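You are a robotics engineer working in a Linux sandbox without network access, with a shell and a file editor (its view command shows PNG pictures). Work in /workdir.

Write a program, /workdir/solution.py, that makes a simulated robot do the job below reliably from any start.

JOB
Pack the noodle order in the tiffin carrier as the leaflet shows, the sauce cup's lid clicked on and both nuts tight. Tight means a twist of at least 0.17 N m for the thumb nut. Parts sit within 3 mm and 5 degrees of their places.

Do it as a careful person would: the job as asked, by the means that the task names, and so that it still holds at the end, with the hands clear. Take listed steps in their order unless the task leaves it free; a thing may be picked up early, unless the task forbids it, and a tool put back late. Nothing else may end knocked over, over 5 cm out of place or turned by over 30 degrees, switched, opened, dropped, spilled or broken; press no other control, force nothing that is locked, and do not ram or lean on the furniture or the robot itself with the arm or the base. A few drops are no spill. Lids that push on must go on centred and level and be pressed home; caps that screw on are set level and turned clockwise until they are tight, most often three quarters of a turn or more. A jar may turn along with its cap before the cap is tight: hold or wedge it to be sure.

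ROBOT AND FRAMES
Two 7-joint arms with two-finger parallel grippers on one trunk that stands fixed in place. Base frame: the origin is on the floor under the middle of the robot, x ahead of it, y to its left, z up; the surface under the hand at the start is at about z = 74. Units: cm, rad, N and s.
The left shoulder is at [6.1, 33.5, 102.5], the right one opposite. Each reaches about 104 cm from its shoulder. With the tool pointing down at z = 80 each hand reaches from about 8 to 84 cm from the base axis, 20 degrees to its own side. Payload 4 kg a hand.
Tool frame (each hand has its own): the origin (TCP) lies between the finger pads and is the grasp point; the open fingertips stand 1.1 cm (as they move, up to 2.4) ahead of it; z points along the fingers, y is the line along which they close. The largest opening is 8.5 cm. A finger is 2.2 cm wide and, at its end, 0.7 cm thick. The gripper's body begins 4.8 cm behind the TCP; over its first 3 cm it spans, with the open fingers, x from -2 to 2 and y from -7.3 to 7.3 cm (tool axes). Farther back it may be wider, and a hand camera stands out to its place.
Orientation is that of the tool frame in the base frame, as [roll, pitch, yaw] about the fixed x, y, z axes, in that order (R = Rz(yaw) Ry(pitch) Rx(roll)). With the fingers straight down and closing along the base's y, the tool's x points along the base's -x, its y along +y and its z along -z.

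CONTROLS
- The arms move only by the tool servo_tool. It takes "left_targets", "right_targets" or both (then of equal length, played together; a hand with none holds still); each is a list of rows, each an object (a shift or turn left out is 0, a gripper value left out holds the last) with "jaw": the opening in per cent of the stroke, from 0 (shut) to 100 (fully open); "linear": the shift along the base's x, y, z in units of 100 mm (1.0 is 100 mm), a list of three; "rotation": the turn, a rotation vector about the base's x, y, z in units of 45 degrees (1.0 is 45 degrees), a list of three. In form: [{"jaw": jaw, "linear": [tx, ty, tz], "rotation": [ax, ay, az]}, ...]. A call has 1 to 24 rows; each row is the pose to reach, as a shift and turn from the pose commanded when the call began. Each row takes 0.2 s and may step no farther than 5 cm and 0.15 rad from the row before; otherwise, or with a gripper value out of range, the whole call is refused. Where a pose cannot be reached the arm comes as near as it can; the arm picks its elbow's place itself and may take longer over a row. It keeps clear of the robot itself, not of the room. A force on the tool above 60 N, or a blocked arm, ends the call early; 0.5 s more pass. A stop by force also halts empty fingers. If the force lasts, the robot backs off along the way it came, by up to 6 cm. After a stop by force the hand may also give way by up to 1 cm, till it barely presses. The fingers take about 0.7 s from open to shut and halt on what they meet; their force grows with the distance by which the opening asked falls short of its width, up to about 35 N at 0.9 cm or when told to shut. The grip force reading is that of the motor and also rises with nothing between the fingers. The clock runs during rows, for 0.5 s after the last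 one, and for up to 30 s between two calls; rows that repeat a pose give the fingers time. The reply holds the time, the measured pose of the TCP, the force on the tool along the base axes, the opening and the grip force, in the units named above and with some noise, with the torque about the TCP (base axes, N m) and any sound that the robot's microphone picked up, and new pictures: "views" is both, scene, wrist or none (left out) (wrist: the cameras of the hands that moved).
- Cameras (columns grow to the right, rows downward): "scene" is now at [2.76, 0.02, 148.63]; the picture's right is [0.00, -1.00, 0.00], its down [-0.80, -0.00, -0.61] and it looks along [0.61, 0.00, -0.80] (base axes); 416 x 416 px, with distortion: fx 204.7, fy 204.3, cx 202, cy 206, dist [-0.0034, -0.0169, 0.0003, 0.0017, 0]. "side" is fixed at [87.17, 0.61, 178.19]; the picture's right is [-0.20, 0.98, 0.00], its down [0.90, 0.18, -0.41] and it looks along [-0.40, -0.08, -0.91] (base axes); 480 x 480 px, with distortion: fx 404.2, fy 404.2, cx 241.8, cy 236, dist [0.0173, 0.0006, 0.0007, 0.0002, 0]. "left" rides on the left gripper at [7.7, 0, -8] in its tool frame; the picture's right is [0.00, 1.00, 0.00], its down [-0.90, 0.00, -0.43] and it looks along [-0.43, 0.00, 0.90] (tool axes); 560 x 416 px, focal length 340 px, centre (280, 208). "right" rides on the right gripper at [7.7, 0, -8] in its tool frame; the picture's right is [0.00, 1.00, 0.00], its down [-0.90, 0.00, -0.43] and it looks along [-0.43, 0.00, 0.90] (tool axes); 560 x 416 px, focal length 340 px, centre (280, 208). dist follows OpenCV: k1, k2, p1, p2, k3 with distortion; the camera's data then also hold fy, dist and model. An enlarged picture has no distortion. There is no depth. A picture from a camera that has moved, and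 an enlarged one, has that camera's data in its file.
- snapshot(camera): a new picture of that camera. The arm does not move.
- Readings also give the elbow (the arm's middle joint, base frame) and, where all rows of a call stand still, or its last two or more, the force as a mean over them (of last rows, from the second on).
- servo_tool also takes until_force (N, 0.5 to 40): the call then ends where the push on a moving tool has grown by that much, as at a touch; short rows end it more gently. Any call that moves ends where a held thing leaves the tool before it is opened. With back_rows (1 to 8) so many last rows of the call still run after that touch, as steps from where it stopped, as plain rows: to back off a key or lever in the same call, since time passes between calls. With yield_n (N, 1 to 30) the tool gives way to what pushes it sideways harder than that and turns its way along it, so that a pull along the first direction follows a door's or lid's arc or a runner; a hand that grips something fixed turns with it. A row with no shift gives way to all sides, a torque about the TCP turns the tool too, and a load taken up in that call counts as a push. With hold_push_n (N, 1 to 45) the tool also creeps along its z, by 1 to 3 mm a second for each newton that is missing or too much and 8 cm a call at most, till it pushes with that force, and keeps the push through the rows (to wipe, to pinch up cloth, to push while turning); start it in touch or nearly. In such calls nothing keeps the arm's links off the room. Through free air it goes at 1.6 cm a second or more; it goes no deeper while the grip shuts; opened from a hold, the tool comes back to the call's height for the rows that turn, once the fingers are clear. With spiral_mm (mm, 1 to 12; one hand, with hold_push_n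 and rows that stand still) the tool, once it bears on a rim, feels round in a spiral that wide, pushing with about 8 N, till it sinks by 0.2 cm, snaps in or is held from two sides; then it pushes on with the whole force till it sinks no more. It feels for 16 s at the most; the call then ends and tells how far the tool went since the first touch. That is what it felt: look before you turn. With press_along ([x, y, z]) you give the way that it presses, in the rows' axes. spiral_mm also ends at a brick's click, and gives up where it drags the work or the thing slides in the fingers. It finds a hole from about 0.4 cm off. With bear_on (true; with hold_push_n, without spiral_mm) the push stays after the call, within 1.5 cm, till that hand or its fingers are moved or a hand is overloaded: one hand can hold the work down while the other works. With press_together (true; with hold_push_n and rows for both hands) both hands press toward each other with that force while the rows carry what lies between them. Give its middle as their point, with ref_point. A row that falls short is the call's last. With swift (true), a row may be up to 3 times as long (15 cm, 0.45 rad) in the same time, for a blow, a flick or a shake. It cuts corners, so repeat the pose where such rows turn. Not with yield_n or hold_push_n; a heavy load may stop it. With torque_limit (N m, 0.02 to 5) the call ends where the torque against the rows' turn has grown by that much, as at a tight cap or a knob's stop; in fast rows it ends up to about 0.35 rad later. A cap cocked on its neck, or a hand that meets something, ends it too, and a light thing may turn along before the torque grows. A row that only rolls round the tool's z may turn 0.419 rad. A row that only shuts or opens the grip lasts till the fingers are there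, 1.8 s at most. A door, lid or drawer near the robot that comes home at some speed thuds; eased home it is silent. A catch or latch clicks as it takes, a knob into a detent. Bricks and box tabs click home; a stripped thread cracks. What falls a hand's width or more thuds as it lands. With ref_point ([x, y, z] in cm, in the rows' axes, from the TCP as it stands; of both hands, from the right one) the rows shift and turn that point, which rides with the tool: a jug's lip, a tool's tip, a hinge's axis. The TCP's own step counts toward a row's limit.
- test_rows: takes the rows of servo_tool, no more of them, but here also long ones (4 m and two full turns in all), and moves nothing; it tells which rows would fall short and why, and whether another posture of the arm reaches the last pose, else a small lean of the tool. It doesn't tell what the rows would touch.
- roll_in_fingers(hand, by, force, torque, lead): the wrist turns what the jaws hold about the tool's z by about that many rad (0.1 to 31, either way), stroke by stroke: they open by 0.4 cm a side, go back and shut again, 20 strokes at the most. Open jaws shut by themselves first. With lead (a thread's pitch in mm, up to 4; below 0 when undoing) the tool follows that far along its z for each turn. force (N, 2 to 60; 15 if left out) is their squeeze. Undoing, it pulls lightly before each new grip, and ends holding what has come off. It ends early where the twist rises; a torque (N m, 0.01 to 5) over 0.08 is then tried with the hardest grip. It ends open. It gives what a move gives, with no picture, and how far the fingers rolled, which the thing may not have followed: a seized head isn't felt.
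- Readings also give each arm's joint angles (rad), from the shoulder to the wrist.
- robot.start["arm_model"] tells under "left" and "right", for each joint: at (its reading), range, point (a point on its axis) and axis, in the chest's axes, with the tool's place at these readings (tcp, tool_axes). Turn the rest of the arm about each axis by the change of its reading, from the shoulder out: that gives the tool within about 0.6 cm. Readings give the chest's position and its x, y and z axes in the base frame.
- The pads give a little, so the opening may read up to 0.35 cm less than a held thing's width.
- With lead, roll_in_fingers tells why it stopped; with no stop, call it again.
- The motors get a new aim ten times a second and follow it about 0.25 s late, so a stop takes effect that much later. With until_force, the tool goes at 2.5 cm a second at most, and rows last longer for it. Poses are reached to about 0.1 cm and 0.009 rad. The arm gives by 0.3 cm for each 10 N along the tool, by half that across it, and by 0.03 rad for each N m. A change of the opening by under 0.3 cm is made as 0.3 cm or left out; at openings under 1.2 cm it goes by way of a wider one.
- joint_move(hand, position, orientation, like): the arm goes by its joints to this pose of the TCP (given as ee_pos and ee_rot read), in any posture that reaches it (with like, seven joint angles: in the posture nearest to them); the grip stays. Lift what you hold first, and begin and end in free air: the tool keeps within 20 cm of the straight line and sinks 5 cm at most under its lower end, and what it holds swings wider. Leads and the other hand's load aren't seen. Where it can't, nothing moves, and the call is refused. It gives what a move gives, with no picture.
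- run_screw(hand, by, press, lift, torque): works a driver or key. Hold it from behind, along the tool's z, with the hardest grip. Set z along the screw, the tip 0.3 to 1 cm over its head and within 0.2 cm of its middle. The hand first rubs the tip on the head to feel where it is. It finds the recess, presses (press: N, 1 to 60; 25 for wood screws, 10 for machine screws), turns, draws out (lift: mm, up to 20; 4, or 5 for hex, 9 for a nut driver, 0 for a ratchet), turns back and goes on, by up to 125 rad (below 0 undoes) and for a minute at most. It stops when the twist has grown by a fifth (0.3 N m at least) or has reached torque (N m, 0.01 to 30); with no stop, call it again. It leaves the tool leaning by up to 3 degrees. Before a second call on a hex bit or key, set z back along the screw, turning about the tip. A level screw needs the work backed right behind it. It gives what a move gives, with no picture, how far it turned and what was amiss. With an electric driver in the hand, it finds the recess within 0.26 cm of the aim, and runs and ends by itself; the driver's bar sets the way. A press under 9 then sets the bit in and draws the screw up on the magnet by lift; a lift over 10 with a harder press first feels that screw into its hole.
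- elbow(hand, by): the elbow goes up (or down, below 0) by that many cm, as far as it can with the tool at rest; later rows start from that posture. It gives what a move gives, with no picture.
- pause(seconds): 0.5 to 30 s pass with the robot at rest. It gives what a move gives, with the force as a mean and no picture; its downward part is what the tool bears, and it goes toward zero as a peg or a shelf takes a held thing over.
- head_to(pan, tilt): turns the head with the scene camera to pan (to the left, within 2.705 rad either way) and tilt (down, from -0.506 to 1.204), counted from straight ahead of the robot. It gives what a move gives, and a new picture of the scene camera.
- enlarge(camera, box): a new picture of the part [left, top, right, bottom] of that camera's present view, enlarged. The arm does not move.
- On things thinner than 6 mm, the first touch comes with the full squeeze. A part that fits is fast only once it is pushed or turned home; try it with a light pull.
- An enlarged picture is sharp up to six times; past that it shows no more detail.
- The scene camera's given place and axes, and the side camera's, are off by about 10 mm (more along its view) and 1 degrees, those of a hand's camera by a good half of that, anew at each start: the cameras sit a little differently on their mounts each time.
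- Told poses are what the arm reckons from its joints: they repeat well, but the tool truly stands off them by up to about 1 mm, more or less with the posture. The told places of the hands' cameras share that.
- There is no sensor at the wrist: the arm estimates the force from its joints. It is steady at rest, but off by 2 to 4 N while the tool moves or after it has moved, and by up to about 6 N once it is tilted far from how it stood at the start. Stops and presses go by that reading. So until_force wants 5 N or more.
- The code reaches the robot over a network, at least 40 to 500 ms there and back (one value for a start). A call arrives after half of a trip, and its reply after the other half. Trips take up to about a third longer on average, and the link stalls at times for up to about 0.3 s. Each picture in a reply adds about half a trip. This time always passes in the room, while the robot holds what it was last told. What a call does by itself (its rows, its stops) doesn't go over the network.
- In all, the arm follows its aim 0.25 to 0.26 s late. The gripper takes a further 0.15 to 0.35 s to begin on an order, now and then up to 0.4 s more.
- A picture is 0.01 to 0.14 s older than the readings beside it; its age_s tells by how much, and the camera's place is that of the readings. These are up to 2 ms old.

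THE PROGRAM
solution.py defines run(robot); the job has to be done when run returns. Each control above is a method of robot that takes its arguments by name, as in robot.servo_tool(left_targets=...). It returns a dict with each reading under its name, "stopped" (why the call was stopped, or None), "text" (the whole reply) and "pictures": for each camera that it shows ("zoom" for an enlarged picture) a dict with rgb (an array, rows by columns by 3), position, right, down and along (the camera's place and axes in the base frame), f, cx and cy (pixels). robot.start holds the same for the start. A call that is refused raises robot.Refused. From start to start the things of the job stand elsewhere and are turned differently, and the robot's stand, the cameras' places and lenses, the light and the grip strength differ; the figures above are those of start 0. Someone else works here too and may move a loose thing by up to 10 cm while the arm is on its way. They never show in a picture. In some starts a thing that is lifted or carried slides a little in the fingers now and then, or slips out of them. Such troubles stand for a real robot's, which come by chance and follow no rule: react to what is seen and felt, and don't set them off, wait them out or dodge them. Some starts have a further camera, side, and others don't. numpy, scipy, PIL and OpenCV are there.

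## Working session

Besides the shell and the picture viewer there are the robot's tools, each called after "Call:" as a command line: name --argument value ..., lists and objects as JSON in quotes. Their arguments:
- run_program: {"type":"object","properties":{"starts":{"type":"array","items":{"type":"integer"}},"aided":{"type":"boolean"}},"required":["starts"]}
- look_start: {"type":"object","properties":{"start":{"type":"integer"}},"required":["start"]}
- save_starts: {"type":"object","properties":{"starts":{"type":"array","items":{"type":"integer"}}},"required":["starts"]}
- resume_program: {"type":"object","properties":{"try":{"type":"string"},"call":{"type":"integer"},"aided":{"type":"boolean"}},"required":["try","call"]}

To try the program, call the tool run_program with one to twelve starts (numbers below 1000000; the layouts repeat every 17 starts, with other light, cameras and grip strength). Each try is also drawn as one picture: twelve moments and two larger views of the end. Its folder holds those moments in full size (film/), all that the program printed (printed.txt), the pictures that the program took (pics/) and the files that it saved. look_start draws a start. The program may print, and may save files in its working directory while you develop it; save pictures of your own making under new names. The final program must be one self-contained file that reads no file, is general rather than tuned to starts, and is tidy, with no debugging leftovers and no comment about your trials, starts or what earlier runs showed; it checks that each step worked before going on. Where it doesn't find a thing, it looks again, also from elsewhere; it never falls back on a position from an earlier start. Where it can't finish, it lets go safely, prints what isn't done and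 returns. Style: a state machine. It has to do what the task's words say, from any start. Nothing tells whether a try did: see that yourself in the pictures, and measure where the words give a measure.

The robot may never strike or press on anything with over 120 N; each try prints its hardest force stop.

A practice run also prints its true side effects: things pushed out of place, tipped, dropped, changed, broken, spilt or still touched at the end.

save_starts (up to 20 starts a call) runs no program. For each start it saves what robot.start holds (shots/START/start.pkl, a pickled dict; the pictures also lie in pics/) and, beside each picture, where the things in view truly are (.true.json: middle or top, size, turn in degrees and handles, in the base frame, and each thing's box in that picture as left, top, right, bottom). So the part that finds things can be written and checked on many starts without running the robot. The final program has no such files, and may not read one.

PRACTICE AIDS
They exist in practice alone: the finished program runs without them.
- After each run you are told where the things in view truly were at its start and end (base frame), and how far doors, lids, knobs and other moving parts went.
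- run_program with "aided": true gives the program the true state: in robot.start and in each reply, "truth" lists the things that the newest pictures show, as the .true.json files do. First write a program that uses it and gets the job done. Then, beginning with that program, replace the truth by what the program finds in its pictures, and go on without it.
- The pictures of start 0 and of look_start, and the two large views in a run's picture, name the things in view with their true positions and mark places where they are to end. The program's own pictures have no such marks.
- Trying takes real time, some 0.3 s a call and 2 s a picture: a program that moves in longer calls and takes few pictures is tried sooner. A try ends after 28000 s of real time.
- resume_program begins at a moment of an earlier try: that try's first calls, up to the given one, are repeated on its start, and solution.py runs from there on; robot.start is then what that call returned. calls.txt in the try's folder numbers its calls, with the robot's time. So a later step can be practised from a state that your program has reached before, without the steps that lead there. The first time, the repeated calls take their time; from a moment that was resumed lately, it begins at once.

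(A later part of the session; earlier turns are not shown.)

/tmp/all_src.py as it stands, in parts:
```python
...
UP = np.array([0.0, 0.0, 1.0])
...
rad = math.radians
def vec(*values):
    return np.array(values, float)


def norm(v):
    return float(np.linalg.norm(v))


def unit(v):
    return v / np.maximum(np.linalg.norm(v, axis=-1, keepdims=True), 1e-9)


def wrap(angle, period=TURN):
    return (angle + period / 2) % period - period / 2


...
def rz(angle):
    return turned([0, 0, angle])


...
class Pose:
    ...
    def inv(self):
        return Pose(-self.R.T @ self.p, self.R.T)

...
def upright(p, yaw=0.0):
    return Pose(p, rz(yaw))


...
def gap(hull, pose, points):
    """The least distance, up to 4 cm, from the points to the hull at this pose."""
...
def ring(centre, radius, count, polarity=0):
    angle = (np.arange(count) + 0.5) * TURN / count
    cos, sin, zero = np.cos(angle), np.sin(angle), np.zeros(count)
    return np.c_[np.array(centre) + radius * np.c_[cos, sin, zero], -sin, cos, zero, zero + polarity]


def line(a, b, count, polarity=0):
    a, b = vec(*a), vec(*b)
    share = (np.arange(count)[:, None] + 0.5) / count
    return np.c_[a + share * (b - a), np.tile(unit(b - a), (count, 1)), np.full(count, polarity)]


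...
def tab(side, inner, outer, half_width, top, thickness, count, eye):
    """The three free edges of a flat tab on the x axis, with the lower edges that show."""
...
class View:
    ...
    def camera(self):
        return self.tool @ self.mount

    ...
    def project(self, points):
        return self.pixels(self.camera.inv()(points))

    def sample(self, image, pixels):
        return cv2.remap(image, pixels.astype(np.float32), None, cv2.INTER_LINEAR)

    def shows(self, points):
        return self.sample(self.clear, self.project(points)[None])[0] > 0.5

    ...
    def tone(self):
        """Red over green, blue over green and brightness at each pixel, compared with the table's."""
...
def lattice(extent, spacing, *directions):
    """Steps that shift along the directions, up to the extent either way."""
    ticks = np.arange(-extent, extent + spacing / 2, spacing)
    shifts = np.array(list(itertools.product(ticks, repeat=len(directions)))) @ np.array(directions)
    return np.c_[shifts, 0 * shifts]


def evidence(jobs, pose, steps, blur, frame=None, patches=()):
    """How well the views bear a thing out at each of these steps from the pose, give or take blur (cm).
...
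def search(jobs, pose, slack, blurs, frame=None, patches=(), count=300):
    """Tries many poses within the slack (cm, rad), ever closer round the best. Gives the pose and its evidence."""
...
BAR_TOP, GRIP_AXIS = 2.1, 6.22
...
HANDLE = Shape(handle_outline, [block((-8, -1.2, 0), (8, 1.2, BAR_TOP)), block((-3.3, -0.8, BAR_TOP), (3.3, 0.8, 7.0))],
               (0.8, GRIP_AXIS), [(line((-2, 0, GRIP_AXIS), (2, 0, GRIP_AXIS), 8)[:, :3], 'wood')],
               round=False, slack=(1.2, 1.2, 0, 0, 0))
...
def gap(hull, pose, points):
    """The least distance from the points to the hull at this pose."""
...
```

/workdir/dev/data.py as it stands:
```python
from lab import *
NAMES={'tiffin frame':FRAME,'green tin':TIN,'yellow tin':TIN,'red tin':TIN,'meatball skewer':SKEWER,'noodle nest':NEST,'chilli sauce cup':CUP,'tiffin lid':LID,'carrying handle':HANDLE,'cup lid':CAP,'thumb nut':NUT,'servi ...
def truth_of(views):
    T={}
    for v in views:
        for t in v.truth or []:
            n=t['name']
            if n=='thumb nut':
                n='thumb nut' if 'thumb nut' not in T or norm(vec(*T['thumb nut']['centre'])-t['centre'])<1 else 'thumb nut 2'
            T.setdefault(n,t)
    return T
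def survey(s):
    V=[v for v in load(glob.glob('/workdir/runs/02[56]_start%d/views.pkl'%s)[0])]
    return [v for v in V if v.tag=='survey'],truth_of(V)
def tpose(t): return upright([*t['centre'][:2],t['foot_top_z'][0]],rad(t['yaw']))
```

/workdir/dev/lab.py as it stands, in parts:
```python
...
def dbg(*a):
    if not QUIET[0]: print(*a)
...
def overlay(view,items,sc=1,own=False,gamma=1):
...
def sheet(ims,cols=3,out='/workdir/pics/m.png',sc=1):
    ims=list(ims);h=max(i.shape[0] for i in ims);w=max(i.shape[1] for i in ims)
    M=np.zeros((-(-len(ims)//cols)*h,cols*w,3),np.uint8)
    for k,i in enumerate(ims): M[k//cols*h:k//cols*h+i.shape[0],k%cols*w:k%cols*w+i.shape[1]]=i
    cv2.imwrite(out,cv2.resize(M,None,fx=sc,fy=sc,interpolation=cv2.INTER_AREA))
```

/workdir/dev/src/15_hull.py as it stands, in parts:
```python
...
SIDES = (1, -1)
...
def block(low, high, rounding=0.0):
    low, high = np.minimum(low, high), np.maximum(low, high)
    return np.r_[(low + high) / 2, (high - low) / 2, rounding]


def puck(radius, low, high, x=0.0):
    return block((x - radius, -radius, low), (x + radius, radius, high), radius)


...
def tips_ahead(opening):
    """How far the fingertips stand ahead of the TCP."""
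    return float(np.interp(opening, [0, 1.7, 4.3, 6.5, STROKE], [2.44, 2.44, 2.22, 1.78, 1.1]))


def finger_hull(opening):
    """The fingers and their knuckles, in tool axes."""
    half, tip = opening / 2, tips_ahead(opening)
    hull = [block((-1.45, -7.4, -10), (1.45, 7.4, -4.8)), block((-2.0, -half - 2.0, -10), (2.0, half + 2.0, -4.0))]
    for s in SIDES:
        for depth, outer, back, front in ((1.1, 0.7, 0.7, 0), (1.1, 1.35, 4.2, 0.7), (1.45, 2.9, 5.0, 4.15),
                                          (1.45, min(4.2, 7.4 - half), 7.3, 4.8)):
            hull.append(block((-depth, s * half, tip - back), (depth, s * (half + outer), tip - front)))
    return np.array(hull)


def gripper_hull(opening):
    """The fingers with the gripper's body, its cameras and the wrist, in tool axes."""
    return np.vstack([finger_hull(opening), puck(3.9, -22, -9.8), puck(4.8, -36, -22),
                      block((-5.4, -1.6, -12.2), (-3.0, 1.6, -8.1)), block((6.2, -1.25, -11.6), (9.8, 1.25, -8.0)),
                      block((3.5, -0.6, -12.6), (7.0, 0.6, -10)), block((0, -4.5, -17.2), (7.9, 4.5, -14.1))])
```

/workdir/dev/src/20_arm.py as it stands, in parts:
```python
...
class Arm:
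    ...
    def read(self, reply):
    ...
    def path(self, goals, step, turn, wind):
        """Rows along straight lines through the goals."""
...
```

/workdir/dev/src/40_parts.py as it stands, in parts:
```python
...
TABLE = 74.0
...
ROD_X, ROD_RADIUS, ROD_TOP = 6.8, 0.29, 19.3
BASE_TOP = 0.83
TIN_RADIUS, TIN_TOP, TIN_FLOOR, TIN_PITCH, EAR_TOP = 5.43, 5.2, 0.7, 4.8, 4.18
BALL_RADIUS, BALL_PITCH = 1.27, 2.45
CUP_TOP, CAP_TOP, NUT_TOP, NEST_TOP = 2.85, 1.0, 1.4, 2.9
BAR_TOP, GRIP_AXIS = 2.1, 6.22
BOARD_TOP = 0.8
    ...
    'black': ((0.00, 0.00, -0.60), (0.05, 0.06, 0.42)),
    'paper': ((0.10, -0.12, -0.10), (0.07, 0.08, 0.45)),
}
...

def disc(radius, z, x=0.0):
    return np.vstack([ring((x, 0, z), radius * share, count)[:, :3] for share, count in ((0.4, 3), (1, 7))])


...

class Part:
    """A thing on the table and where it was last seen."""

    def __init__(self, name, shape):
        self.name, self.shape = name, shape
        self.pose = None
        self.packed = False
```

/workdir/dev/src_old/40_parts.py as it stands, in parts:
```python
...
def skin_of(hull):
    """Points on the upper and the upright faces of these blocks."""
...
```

View /workdir/pics/m.png

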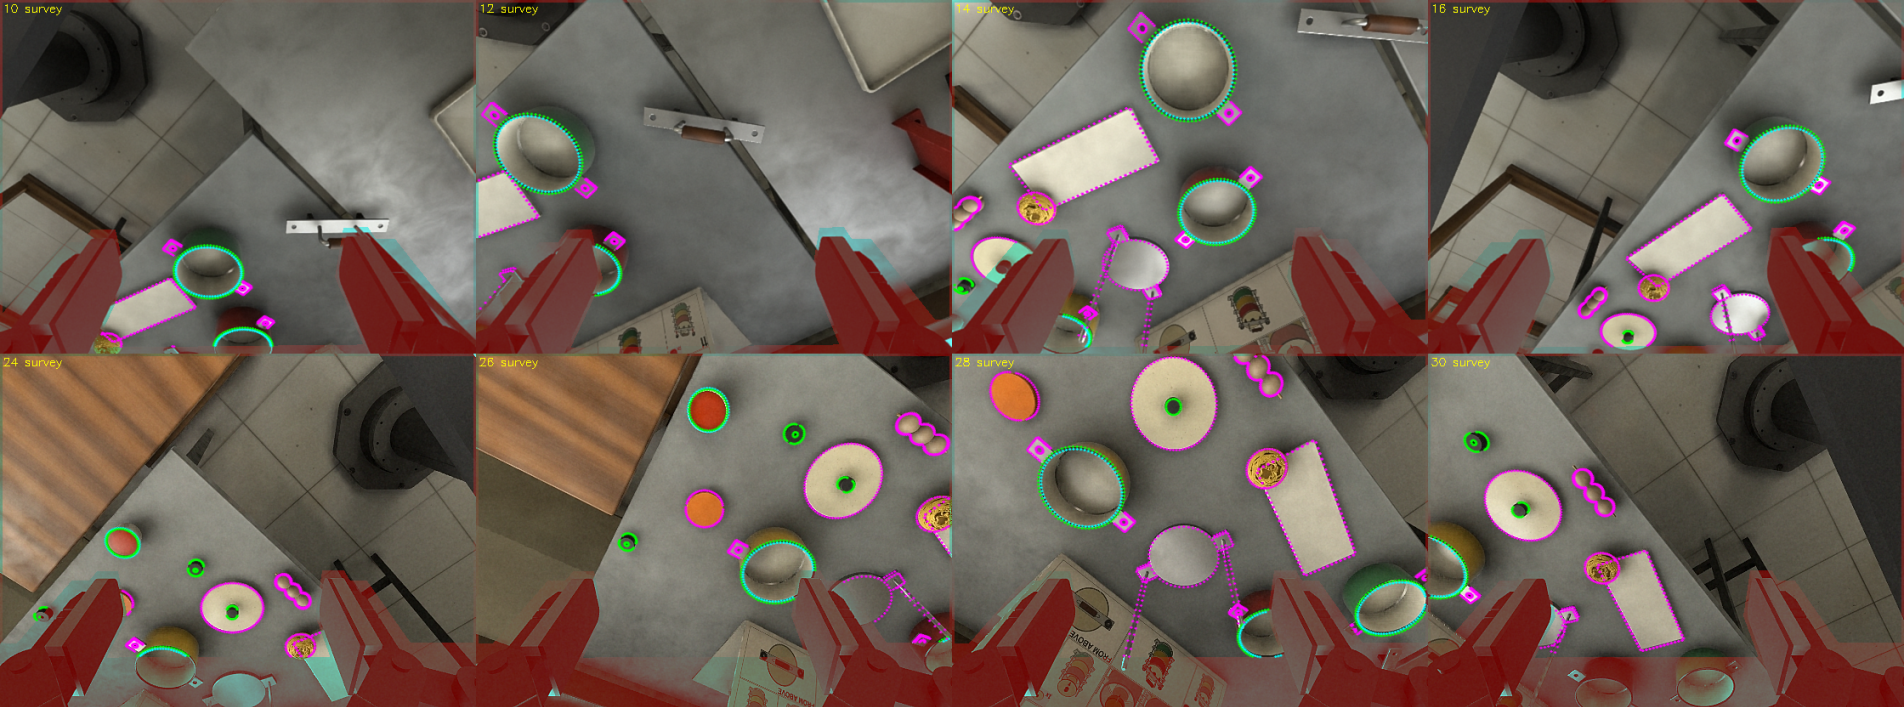

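```bash
cd /workdir/dev; python3 - <<'E'
s=open('/workdir/dev/src/15_hull.py').read()
a=s.index('def finger_hull');
s=s[:a]+'''def finger_hull(opening):
    """The fingers and their knuckles, in tool axes."""
    half, tip = opening / 2, tips_ahead(opening)
    hull = []
    for s in SIDES:
        for depth, inner, outer, back, front in (
                (1.1, half, half + 0.7, tip - 0.7, tip), (1.1, half, half + 1.35, tip - 4.2, tip - 0.7),
                (1.45, half, half + 2.9, tip - 5.0, tip - 4.15), (1.45, half, min(half + 4.2, 7.4), -5, tip - 4.8),
                (1.45, half, 7.4, -10, -4.8)):
            hull.append(block((-depth, s * inner, back), (depth, s * outer, front)))
    return np.array(hull)


def gripper_hull(opening):
    """The fingers with the gripper's body, its cameras and the wrist, in tool axes."""
    inner = opening / 2 + 2
    return np.vstack([finger_hull(opening), block((-2, -inner, -10), (2, inner, -4)), puck(3.9, -22, -9.8),
                      puck(4.8, -36, -22), block((-5.4, -1.6, -12.2), (-3.0, 1.6, -8.1)),
                      block((6.2, -1.25, -11.6), (9.8, 1.25, -8.0)), block((3.5, -0.6, -12.6), (7.0, 0.6, -10)),
                      block((0, -4.5, -17.2), (7.9, 4.5, -14.1))])
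'''
open('/workdir/dev/src/15_hull.py','w').write(s)
E
cat > /tmp/t1.py <<'E'
import sys;sys.path.insert(0,'/workdir/dev')
from data import *
ims=[]
for s in (17,19,22,29):
    V,T=survey(s);p=tpose(T['carrying handle']);sh=HANDLE
    cue=ring((0,0,GRIP_AXIS),.8,14);z=np.zeros((1,6))
    for v in V:
        if v.shows(p(sh.skin)).mean()>.3:
            pts=p(sh.patches[0][0])
            print(s,v.call,evidence([(lambda e:cue,v)],p,z,.4),evidence([(sh.outline,v)],p,z,.4),evidence([(sh.outline,v)],p,z,.4,patches=sh.patches),np.median(v.sample(v.tone(),v.project(pts)[None])[0],0))
            c=v.project(p([0,0,4])).astype(int);im=overlay(v,[(sh.outline,p)],3);im=np.pad(im,((200,200),(200,200),(0,0)));ims.append(im[max(0,c[1]*3):c[1]*3+400,max(0,c[0]*3):c[0]*3+400])
sheet([i for i in ims if i.size],5,sc=.8)
E
python3 /tmp/t1.py
```

```text
17 11 [-0.22] [0.561] [0.561] [ 0.208 -0.109 -0.342]
17 13 [-0.09] [0.495] [0.495] [ 0.289 -0.179 -0.447]
19 10 [-0.] [0.461] [0.392] [ 0.053 -0.046 -0.691]
19 12 [-0.233] [0.498] [0.498] [ 0.293 -0.198 -0.468]
19 14 [-0.268] [0.539] [0.539] [ 0.227 -0.119 -0.3  ]
22 11 [-0.228] [0.473] [0.473] [ 0.238 -0.122 -0.423]
22 13 [-0.078] [0.473] [0.473] [ 0.277 -0.183 -0.503]
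29 12 [-0.063] [0.519] [0.486] [ 0.186 -0.078 -0.309]
29 14 [-0.301] [0.609] [0.563] [ 0.161 -0.072 -0.19 ]
29 28 [0.] [0.101] [0.01] [0. 0. 0.]
```

View /workdir/pics/m.png

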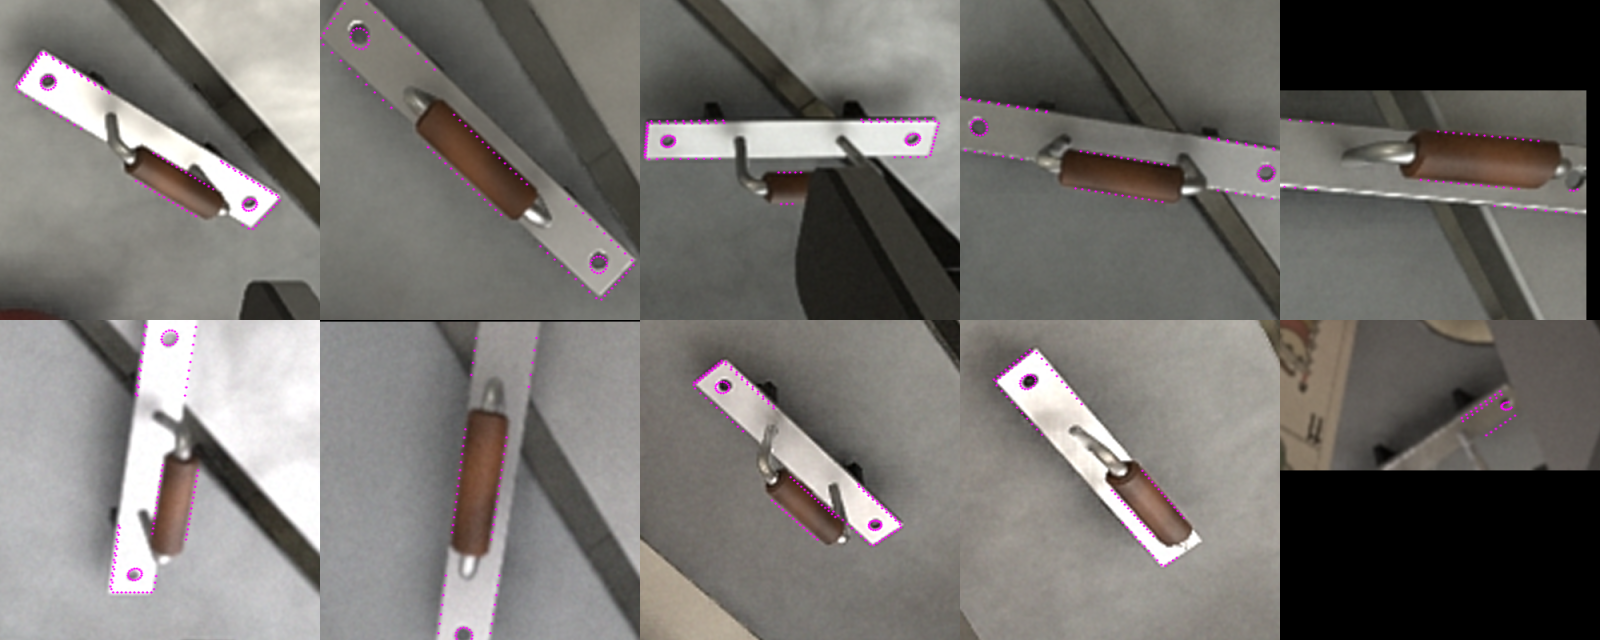

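```bash
cd /workdir/dev; cat > /tmp/t1.py <<'E'
import sys;sys.path.insert(0,'/workdir/dev')
from data import *
ims=[]
def leaf(eye):
    c=[(-21,-9.65,0),(21,-9.65,0),(21,3.75,26.5),(-21,3.75,26.5)]
    return np.vstack([line(a,b,30) for a,b in zip(c,c[1:]+c[:1])])
for s in (17,20,21,25,29,30):
    V,T=survey(s);t=T['leaflet'];p=tpose(t);print(s,t['centre'],t['size'],t['yaw'],t['tilt'],t['foot_top_z'])
    for v in (V[2],V[6]):
        ims.append(overlay(v,[(leaf,p)]))
        pts=p(np.array([(x,-9.65+13.4*k,26.5*k) for x in np.arange(-19,20,2) for k in (.1,.2,.3,.4,.5)]));pts=pts[v.shows(pts)]
        if len(pts): print(np.percentile(v.sample(v.tone(),v.project(pts)[None])[0],[20,50,80],0).T.ravel())
sheet(ims,4,sc=.85)
E
python3 /tmp/t1.py
```

```text
17 [86.2, -12.7, 87.3] [42.0, 19.3, 26.5] -87.0 0 [74.0, 100.5]
[ 0.04   0.047  0.081 -0.154 -0.087 -0.071 -0.349 -0.075  0.071]
[ 0.036  0.046  0.07  -0.124 -0.084 -0.068 -0.348  0.031  0.083]
20 [85.4, 6.8, 87.3] [42.0, 19.3, 26.5] -88.0 0 [74.0, 100.5]
[ 0.038  0.043  0.063 -0.156 -0.073 -0.066 -0.374  0.048  0.085]
[ 0.038  0.043  0.065 -0.152 -0.07  -0.066 -0.283  0.024  0.054]
21 [83.0, -6.2, 87.3] [42.0, 19.3, 26.5] -89.0 0 [74.0, 100.5]
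[ 0.03   0.039  0.074 -0.126 -0.081 -0.065 -0.42  -0.045  0.027]
[ 0.034  0.041  0.088 -0.181 -0.078 -0.062 -0.294  0.02   0.073]
25 [87.1, -8.4, 87.3] [42.0, 19.3, 26.5] -97.0 0 [74.0, 100.5]
[ 0.037  0.045  0.068 -0.126 -0.076 -0.066 -0.352  0.007  0.067]
[ 0.042  0.05   0.077 -0.167 -0.085 -0.067 -0.246 -0.008  0.059]
29 [89.5, -7.6, 87.3] [42.0, 19.3, 26.5] -86.0 0 [74.0, 100.5]
[ 0.053  0.061  0.094 -0.164 -0.09  -0.082 -0.362  0.005  0.145]
[ 0.043  0.051  0.082 -0.148 -0.088 -0.08  -0.187  0.132  0.193]
30 [87.2, -2.4, 87.3] [42.0, 19.3, 26.5] -83.0 0 [74.0, 100.5]
[ 0.044  0.052  0.088 -0.172 -0.082 -0.075 -0.291  0.01   0.077]
[ 0.04   0.051  0.08  -0.136 -0.075 -0.067 -0.439  0.01   0.059]
```

View /workdir/pics/m.png

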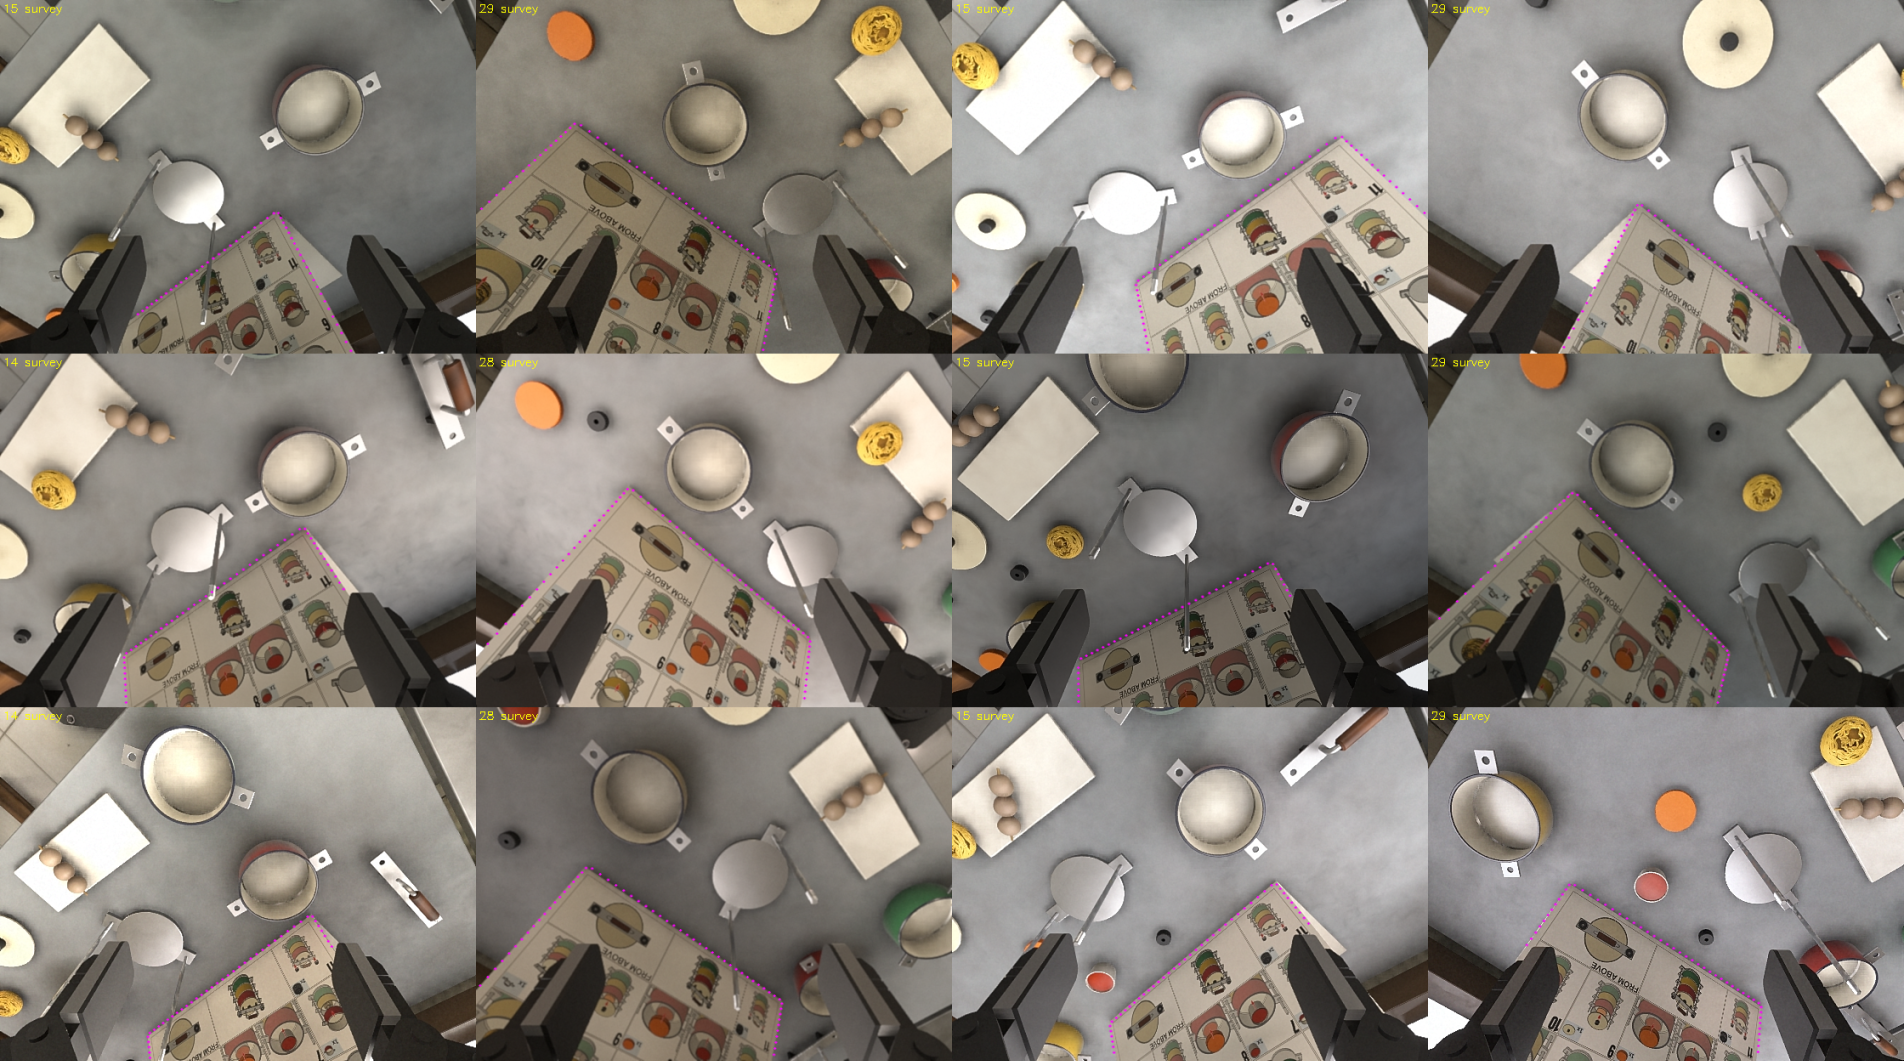

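```bash
cd /workdir/dev; python3 - <<'E'
s=open('/workdir/dev/src/40_parts.py').read()
s=s.replace("'paper': ((0.10, -0.12, -0.10), (0.07, 0.08, 0.45)),","'paper': ((0.05, -0.09, 0.00), (0.03, 0.04, 0.30)),")
a=s.index('def disc(');b=s.index('class Part')
s=s[:a]+'''def leaflet_face(across, up):
    return vec(-9.65 + 13.4 * up, 21 * across, 26.5 * up)


def leaflet_outline(eye):
    corners = [leaflet_face(*corner) for corner in ((-1, 0.5), (-1, 0), (1, 0), (1, 0.5))]
    return np.vstack([line(a, b, 16) for a, b in zip(corners, corners[1:])])


def disc(radius, z, x=0.0):
    return np.vstack([ring((x, 0, z), radius * share, count)[:, :3] for share, count in ((0.4, 3), (1, 7))])


def ring_cue(radius, z):
    return [ring((0, 0, z), radius, 12 + 2 * round(radius))]


def bar_cue(half_length, half_width, z):
    """The edges of a bar, turned to each of eight ways."""
    edges = np.vstack([tab(s, 0, half_length, half_width, z, 0, 2, -UP) for s in SIDES])
    return [np.c_[edges[:, :3] @ rz(yaw), edges[:, 3:6] @ rz(yaw), edges[:, 6]] for yaw in np.arange(8) * math.pi / 8]


class Shape:
    """What is known beforehand of a kind of part.

    Its cues are a few edges by which it is spotted, its patches tell where it has which colour.
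    It may lie as far off the spotted place, and off the table, as its slack tells.
    """

    def __init__(self, outline, hull, cues, patches=(), yaws=(0.0,), slack=(0.5, 0.5, 0, 0, 0), skin=None):
        self.outline, self.hull, self.cues, self.patches, self.yaws = outline, np.array(hull), cues, patches, yaws
        self.round = len(yaws) == 1
        self.slack = vec(*slack, 0 if self.round else 0.08)
        self.skin = skin_of(self.hull) if skin is None else skin
        self.radius = float(np.linalg.norm(self.skin[:, :2], axis=1).max())
        self.height = float(self.skin[:, 2].max())


HALF_TURN = np.arange(20) * math.pi / 20
FRAME = Shape(frame_outline, [puck(5.58, 0, BASE_TOP), block((-8.1, -1.3, 0), (8.1, 1.3, 0.8))]
              + [puck(0.3, 0, ROD_TOP, s * ROD_X) for s in SIDES], ring_cue(5.58, 0.6), yaws=HALF_TURN)
TIN = Shape(tin_outline, [puck(TIN_RADIUS, 0, TIN_TOP), block((-7.9, -1.1, 3.9), (7.9, 1.1, EAR_TOP))],
            ring_cue(5.28, 5.05), yaws=HALF_TURN,
            skin=np.vstack([ring((0, 0, z), r, 40)[:, :3] for r, z in ((5.13, 5.1), (5.43, 5.1), (5.3, 3), (5.3, 1))]
                           + [tab(s, 5.4, 7.9, 1.1, EAR_TOP, 0, 3, -UP)[:, :3] for s in SIDES]))
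SKEWER = Shape(skewer_outline, [block((-3.7, -1.3, 0), (3.7, 1.3, 2.6)), block((-4.6, -0.2, 1.1), (4.6, 0.2, 1.5))],
               ring_cue(1.35, 1.6), [(np.vstack([disc(0.7, BALL_RADIUS, k * BALL_PITCH) for k in (-1, 0, 1)]), 'meat')],
               HALF_TURN, (0.7, 0.7, 0.4, 0, 0.15))
NEST = Shape(nest_outline, [puck(2.65, 0, NEST_TOP)], ring_cue(2.65, 1.8), [(disc(1.7, 2.0), 'noodle')],
             slack=(0.5, 0.5, 0.4, 0, 0))
CUP = Shape(cup_outline, [puck(2.46, 0, CUP_TOP)], ring_cue(2.38, CUP_TOP), [(disc(1.2, 2.2), 'sauce')])
CAP = Shape(cap_outline, [puck(2.75, 0, CAP_TOP)], ring_cue(2.85, 0.5), [(disc(1.9, 0.8), 'orange')])
LID = Shape(lid_outline, [puck(5.43, 0, 0.9), puck(1.0, 0, 2.4)], ring_cue(5.43, 0.72),
            [(ring((0, 0, 0.8), 4.2, 12)[:, :3], 'cream'), (disc(0.45, 1.9), 'black')])
HANDLE = Shape(handle_outline, [block((-8, -1.2, 0), (8, 1.2, BAR_TOP)), block((-3.3, -0.8, BAR_TOP), (3.3, 0.8, 7.0))],
               bar_cue(2.5, 0.85, GRIP_AXIS), [(line((-2, 0, GRIP_AXIS), (2, 0, GRIP_AXIS), 8)[:, :3], 'wood')],
               HALF_TURN, (0.9, 0.9, 0, 0, 0))
NUT = Shape(nut_outline, [puck(1.2, 0, NUT_TOP)], ring_cue(1.3, 0.7), [(disc(0.7, 0.8), 'black')])
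BOARD = Shape(board_outline, [block((-10, -4.25, 0), (10, 4.25, BOARD_TOP))], ring_cue(4.25, BOARD_TOP),
              [(np.vstack([disc(3, BOARD_TOP, x) for x in (-6, 0, 6)]), 'white')], HALF_TURN, (3, 3, 0, 0, 0))
LEAFLET = Shape(leaflet_outline, [block((-9.65, -21, 0), (9.65, 21, 26.5))], [],
                [(np.array([leaflet_face(a, up) for a in np.linspace(-0.95, 0.95, 12) for up in (0.03, 0.2)]), 'paper')],
                np.arange(-7, 8) * rad(4), (10, 10, 0, 0, 0),
                np.array([leaflet_face(a, up) + vec(back, 0, 0) for a in np.linspace(-1, 1, 31)
                          for up in np.linspace(0, 1, 22) for back in (np.arange(0, 19.3 * (1 - up) + 1, 1.5) if abs(a) == 1 else [0])]))


'''+s[b:]
open('/workdir/dev/src/40_parts.py','w').write(s)
E
cat > src/50_find.py <<'E'


# ---------------------------------------------------------------- finding things

CONVINCING = 0.3         # the least evidence on which a thing counts as seen


def hints(shape, views, low, high, count):
    """The likeliest places of a shape between two corners of the table, from its cues alone."""
    xs, ys = (np.arange(a, b, 0.6) for a, b in zip(low[:2], high[:2]))
    steps = np.zeros((len(xs), len(ys), 6))
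    steps[..., 0], steps[..., 1] = xs[:, None], ys
    inside = np.linalg.norm(shape.cues[0][:, :2], axis=1).min()
    patches = [(spots[np.linalg.norm(spots[:, :2], axis=1) < inside], colour) for spots, colour in shape.patches]
    score = np.max([evidence([(lambda eye: cue, view) for view in views], upright(TABLE * UP), steps.reshape(-1, 6),
                             0.4, patches=patches) for cue in shape.cues], axis=0).reshape(steps.shape[:2])
    peaks = np.argwhere((score == cv2.dilate(score, np.ones((7, 7)))) & (score > max(0.01, 0.25 * score.max())))
    return [vec(xs[i], ys[j], TABLE) for i, j in sorted(peaks, key=lambda ij: -score[tuple(ij)])[:count]]


def pinned_down(shape, views, place):
    """The pose near this place in which the views bear the shape out best, and its evidence."""
    jobs = [(shape.outline, view) for view in views if view.shows(place + shape.skin).mean() > 0.15]
    pose, slack = upright(place), shape.slack
    if not shape.round:
        spacing = max(0.6, slack[0] / 6)
        steps = lattice(2 * slack[0], spacing, (1, 0, 0), (0, 1, 0))
        scores = np.array([evidence(jobs, upright(place, yaw), steps, 0.8 * spacing, patches=shape.patches)
                           for yaw in shape.yaws])
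        turn, shift = np.unravel_index(scores.argmax(), scores.shape)
        pose, slack = upright(place + steps[shift, :3], shape.yaws[turn]), np.minimum(slack, 0.8 * spacing)
    return search(jobs, pose, slack, (0.4, 0.3, 0.25, 0.2), pose, shape.patches, 120)


def wall_colours(pose, views):
    """How much of each tin's colour the outer wall of a tin at this pose shows."""
    votes = {colour: 0.0 for colour in ('green', 'yellow', 'red')}
    wall = np.vstack([ring((0, 0, z), 5.28, 36)[:, :3] for z in (1.5, 2.5, 3.5)])
    for view in views:
        facing = (unit(pose.inv()(view.camera.p) - wall)[:, :2] * wall[:, :2]).sum(1) / 5.28
        for colour in votes:
            likeness = view.sample(view.likeness(colour), view.project(pose(wall))[None])[0, :, 0]
            votes[colour] += float(likeness @ np.maximum(facing - 0.15, 0))
    return votes


def overlap(shape, pose, part):
    """Whether a shape at this pose would stand where the part stands."""
    if BOARD in (shape, part.shape):
        return False
    return gap(part.shape.hull, part.pose, pose(shape.skin)) < -0.6 or gap(shape.hull, pose, part.points()) < -0.6


def identify(parts, views, others, low, high):
    """Gives each of these parts of one shape the pose at which the views show it, clear of the others."""
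    shape, found = parts[0].shape, []
    candidates = [pinned_down(shape, views, place) for place in hints(shape, views, low, high, 5 + len(parts))]
    for pose, score in sorted(candidates, key=lambda entry: -entry[1]):
        twin = Part('', shape, pose)
        clash = any(overlap(shape, pose, part) for part in others + found)
        dbg('   candidate', parts[0].name, pose, '%.2f' % score, 'clash' * clash)  #D
        if score > CONVINCING and not clash and len(found) < len(parts) + 2 * (shape is TIN):
            found.append(twin)
    for part in parts:
        if shape is TIN:
            votes = [wall_colours(twin.pose, views) for twin in found]
            dbg('   votes', votes)  #D
            matches = [twin for twin, vote in zip(found, votes)
                       if part.name.startswith(max(vote, key=vote.get)) and max(vote.values()) > 0.3]
        else:
            matches = found
        part.pose = matches[0].pose if matches else None
        if matches:
            found.remove(matches[0])
E
python3 - <<'E'
s=open('/workdir/dev/src/40_parts.py').read()
s=s[:s.index('class Part')]+'''class Part:
    """A thing on the table and where it was last seen."""

    def __init__(self, name, shape, pose=None):
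        self.name, self.shape, self.pose = name, shape, pose
        self.packed = False

    def points(self):
        return self.pose(self.shape.skin)
'''
open('/workdir/dev/src/40_parts.py','w').write(s)
E
cat > d1.py <<'E'
from data import *
import lab,time
L=[]
lab.dbg=lambda *a:L.append(a)
ORDER=[['tiffin lid'],['green tin','yellow tin','red tin'],['tiffin frame'],None,['carrying handle'],['chilli sauce cup'],['cup lid'],['noodle nest'],['meatball skewer'],['thumb nut','thumb nut 2'],['serving board']]
for s in map(int,sys.argv[1:]):
    V,T=survey(s);t0=time.time();known=[];txt=''
    for names in ORDER:
        if names is None:
            p,sc=pinned_down(LEAFLET,V,known[-1].pose.p+vec(24,0,0));known.append(Part('leaflet',LEAFLET,p))
            if 'leaflet' in T: t=T['leaflet'];txt+=' leaf %.2f d%.1f %.0f |'%(sc,norm(p.p[:2]-t['centre'][:2]),math.degrees(p.yaw)-t['yaw']-90)
            continue
        P=[Part(n,NAMES[n.replace(' 2','')]) for n in names];L.clear()
        identify(P,V,known,(28,-60),(98,52));C=[a for a in L if 'cand' in a[0]]
        txt+=' '+names[0][-4:]
        for p in P:
            if p.pose is None: txt+=' MISSING';continue
            t=min([T[n] for n in (names if 'nut' in p.name else [p.name])],key=lambda t:norm(p.pose.p[:2]-t['centre'][:2]));d=norm(p.pose.p[:2]-t['centre'][:2])
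            e=0 if p.shape.round else abs(math.degrees(wrap(p.pose.yaw-rad(t['yaw']),math.pi)))
            txt+=' '+[a[3][1:] for a in C if a[2] is p.pose][0]+(' BAD(%.1f,%.0f)'%(d,e) if d>.7 or e>4 else '');known.append(p)
        rest=[a[3][1:] for a in C if not a[4] and all(a[2] is not p.pose for p in P)]
        txt+='/'+(rest[0] if rest and P[0].shape is not BOARD else '')
    print(s,txt,'%.0fs'%(time.time()-t0),flush=True)
E
(python3 d1.py 17 18 19 20 21 22 23 24 25 > /tmp/a.txt & python3 d1.py 26 27 28 29 30 31 32 33 > /tmp/b.txt; wait); cat /tmp/a.txt /tmp/b.txt
```

```text
17   lid .83/  tin .77 .74 .75/.20 rame .61/.35 leaf 0.57 d0.1 -1 | ndle .69/.20  cup .88/.31  lid .88/.29 nest .84/ ewer .46/.09  nut .68 .63/.34 oard .70/ 12s
18   lid .82/  tin .68 .69 .70/.22 rame .56/.21 leaf 0.64 d0.3 -0 | ndle .58/.22  cup .91/.28  lid .87/.26 nest .84/ ewer .48/.12  nut .74 .70/.31 oard .71/ 13s
19   lid .84/  tin .73 .67 .65/.21 rame .56/.15 ndle .70/.23  cup .83/.19  lid .85/.32 nest .80/ ewer .48/.15  nut .61 .59/.28 oard .68/ 13s
20   lid .83/  tin .79 .76 .76/.20 rame .68/.24 leaf 0.53 d0.5 -1 | ndle .61/.21  cup .82/.33  lid .86/ nest .75/ ewer MISSING/.19  nut .69 .69/.34 oard .70/ 13s
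21   lid .78/  tin .70 .71 .73/.21 rame .61/.37 leaf 0.53 d0.2 -1 | ndle .62/.22  cup .80/.38  lid .87/ nest .88/ ewer .46/  nut .71 .64/.39 oard .56/ 12s
22   lid .92/  tin .78 .76 .74/.25 rame .69/.11 leaf 0.52 d0.4 0 | ndle .65/.24  cup .90/.43  lid .84/ nest .87/ ewer .53/.08  nut .70 .70/.37 oard .62/ 12s
23   lid .89/  tin .75 .74 .77/.21 rame .66/.36 leaf 0.56 d0.2 -1 | ndle .71/.22  cup .87/.32  lid .91/ nest .87/ ewer .53/.06  nut .77 .74/.31 oard .61/ 12s
24   lid .79/  tin .72 .74 .72/.22 rame .57/.21 leaf 0.49 d0.1 -1 | ndle .59/.22  cup .87/  lid .84/.32 nest .82/ ewer .39/  nut .69 .68/.37 oard .56/ 11s
25   lid .74/  tin .67 .72 .76/.22 rame .58/.37 leaf 0.58 d0.2 0 | ndle .67/.22  cup .77/.19  lid .89/.31 nest .84/ ewer .57/.06  nut .69 .63/.34 oard .84/ 12s
26   lid .85/  tin .74 .73 .70/.21 rame .56/.20 leaf 0.49 d0.2 -0 | ndle MISSING/.16  cup .83/  lid .76/.28 nest .82/ ewer .39 BAD(0.2,5)/.06  nut .70 .51/.37 oard .78/ 12s
27   lid .94/  tin .72 .76 .76/.27 rame .64/.13 leaf 0.57 d0.4 -1 | ndle .68/.24  cup .76/.27  lid .90/.22 nest .88/ ewer .43/.14  nut .77 .73/.34 oard .57/ 13s
28   lid .64/  tin .70 .71 .70/.24 rame .52/.16 leaf 0.55 d0.8 1 | ndle .62/.19  cup .60 BAD(0.8,0)/.32  lid .88/.21 nest .76/ ewer .50/  nut .66 .65/.26 oard .61/ 12s
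29   lid .88/  tin .72 .77 .71/.20 rame .61/.18 leaf 0.62 d0.2 -0 | ndle .69/.28  cup .76/.50  lid .74/.36 nest .88/ ewer .55/  nut .75 .68/.41 oard .62/ 13s
30   lid .76/  tin .74 .72 .73/.20 rame .59/.33 leaf 0.58 d0.5 1 | ndle .65/.22  cup .65/.29  lid .86/ nest .73/ ewer .50/  nut .68 .45/.31 oard .52/ 13s
31   lid .79/  tin .67 .71 .77/.23 rame .53/.24 leaf 0.67 d0.2 -0 | ndle .60/.21  cup .77 BAD(0.7,0)/.33  lid .87/.29 nest .85/ ewer .51/  nut .71 BAD(0.7,0) .70/.35 oard .67/ 12s
32   lid .79/  tin .65 .65 .66/.22 rame .52/.13 leaf 0.54 d0.2 -0 | ndle .72/.21  cup .88/.50  lid .87/.24 nest .89/ ewer .51/  nut .59 .50/.29 oard .52/ 12s
33   lid .94/  tin .77 .72 .77/.24 rame .69/.17 leaf 0.49 d0.5 -0 | ndle .61/.25  cup .86/.28  lid .92/ nest .89/ ewer .55/  nut .74 .71/.34 oard .64/ 12s
```

```bash
cd /workdir/dev; cat > /tmp/t1.py <<'E'
import sys;sys.path.insert(0,'/workdir/dev')
from data import *
ims=[]
for s,n in ((20,'meatball skewer'),(26,'carrying handle'),(30,'thumb nut 2'),(26,'thumb nut 2')):
    V,T=survey(s);p=tpose(T[n]);sh=NAMES[n.replace(' 2','')];z=np.zeros((1,6));print(s,p)
    H=hints(sh,V,(28,-60),(98,52),7);print([(h[:2].round(),round(pinned_down(sh,V,h)[1],2)) for h in H]);print(pinned_down(sh,V,p.p))
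    for v in V:
        if v.shows(p(sh.skin)).mean()>.15:
            pts=p(sh.patches[0][0])
            print(s,v.call,evidence([(sh.outline,v)],p,z,.4),evidence([(sh.outline,v)],p,z,.4,patches=sh.patches),np.median(v.sample(v.tone(),v.project(pts)[None])[0],0))
            c=v.project(p([0,0,sh.height/2])).astype(int);im=overlay(v,[(sh.outline,p)],3);im=np.pad(im,((150,150),(150,150),(0,0)));ims.append(im[max(0,c[1]*3):c[1]*3+300,max(0,c[0]*3):c[0]*3+300])
sheet([i for i in ims if i.size],6,sc=.9)
E
python3 /tmp/t1.py
```

```text
20 <47.40 9.20 74.80 yaw 13.0 tilt 0.0>
[(array([45.,  8.]), 0.18), (array([78., -5.]), 0.16), (array([50.,  9.]), 0.19), (array([98., 25.]), 0.08), (array([84.,  9.]), 0.04), (array([82., -1.]), 0.1), (array([94., 14.]), 0.12)]
(<47.56 9.10 75.11 yaw 15.6 tilt 3.5>, 0.45240594095279985)
20 11 [0.223] [0.189] [ 0.124 -0.141 -0.332]
20 13 [0.163] [0.158] [ 0.053 -0.055  0.   ]
20 15 [0.389] [0.388] [ 0.121 -0.139 -0.09 ]
20 17 [0.239] [0.21] [ 0.128 -0.149 -0.249]
20 29 [0.247] [0.247] [ 0.115 -0.114  0.   ]
20 31 [0.233] [0.222] [ 0.131 -0.137 -0.143]
26 <50.10 38.50 74.00 yaw 136.0 tilt 0.0>
[(array([ 51., -52.]), 0.16), (array([ 45., -52.]), 0.16), (array([ 57., -52.]), 0.11), (array([ 41., -52.]), 0.16), (array([ 31., -52.]), 0.13), (array([ 65., -52.]), 0.08), (array([50., 38.]), 0.52)]
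(<49.95 38.69 74.00 yaw 136.0 tilt 0.0>, 0.5185903136048005)
26 11 [0.432] [0.432] [ 0.275 -0.175 -0.361]
26 13 [0.293] [0.293] [ 0.265 -0.168 -0.274]
26 17 [0.231] [0.11] [0. 0. 0.]
30 <71.90 -2.60 74.00 yaw 26.0 tilt 0.0>
[(array([ 48., -42.]), 0.68), (array([72., -2.]), 0.45), (array([ 46., -31.]), 0.43), (array([33., 13.]), 0.29), (array([34., 28.]), 0.31), (array([ 34., -32.]), 0.21), (array([ 34., -46.]), 0.24)]
(<71.68 -2.38 74.00 yaw -0.0 tilt 0.0>, 0.4644375994213744)
30 11 [0.093] [0.009] [0. 0. 0.]
30 15 [0.452] [0.406] [-0.002  0.009 -0.561]
30 17 [0.337] [0.308] [ 0.006  0.012 -0.519]
30 25 [0.207] [0.021] [0. 0. 0.]
30 27 [0.528] [0.404] [ 0.001  0.004 -0.635]
30 29 [0.573] [0.504] [ 0.005  0.007 -0.481]
30 31 [0.171] [0.16] [ 0.02  -0.025 -0.423]
26 <57.90 -13.50 74.00 yaw -72.0 tilt 0.0>
[(array([ 75., -40.]), 0.7), (array([ 58., -13.]), 0.51), (array([ 34., -47.]), 0.37), (array([ 45., -19.]), 0.37), (array([ 34., -32.]), 0.26), (array([ 34., -35.]), 0.27), (array([ 34., -45.]), 0.24)]
(<57.85 -13.12 74.00 yaw 0.0 tilt 0.0>, 0.5101337355727736)
26 11 [0.063] [0.061] [ 0.008 -0.008 -0.571]
26 15 [0.403] [0.381] [-0.    -0.002 -0.702]
26 17 [0.35] [0.348] [-0.005  0.014 -0.529]
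26 25 [0.472] [0.344] [-0.002  0.001 -1.027]
26 27 [0.587] [0.546] [ 0.001  0.014 -0.783]
26 29 [0.603] [0.555] [ 0.003  0.018 -0.745]
26 31 [0.524] [0.462] [ 0.002  0.006 -0.614]
```

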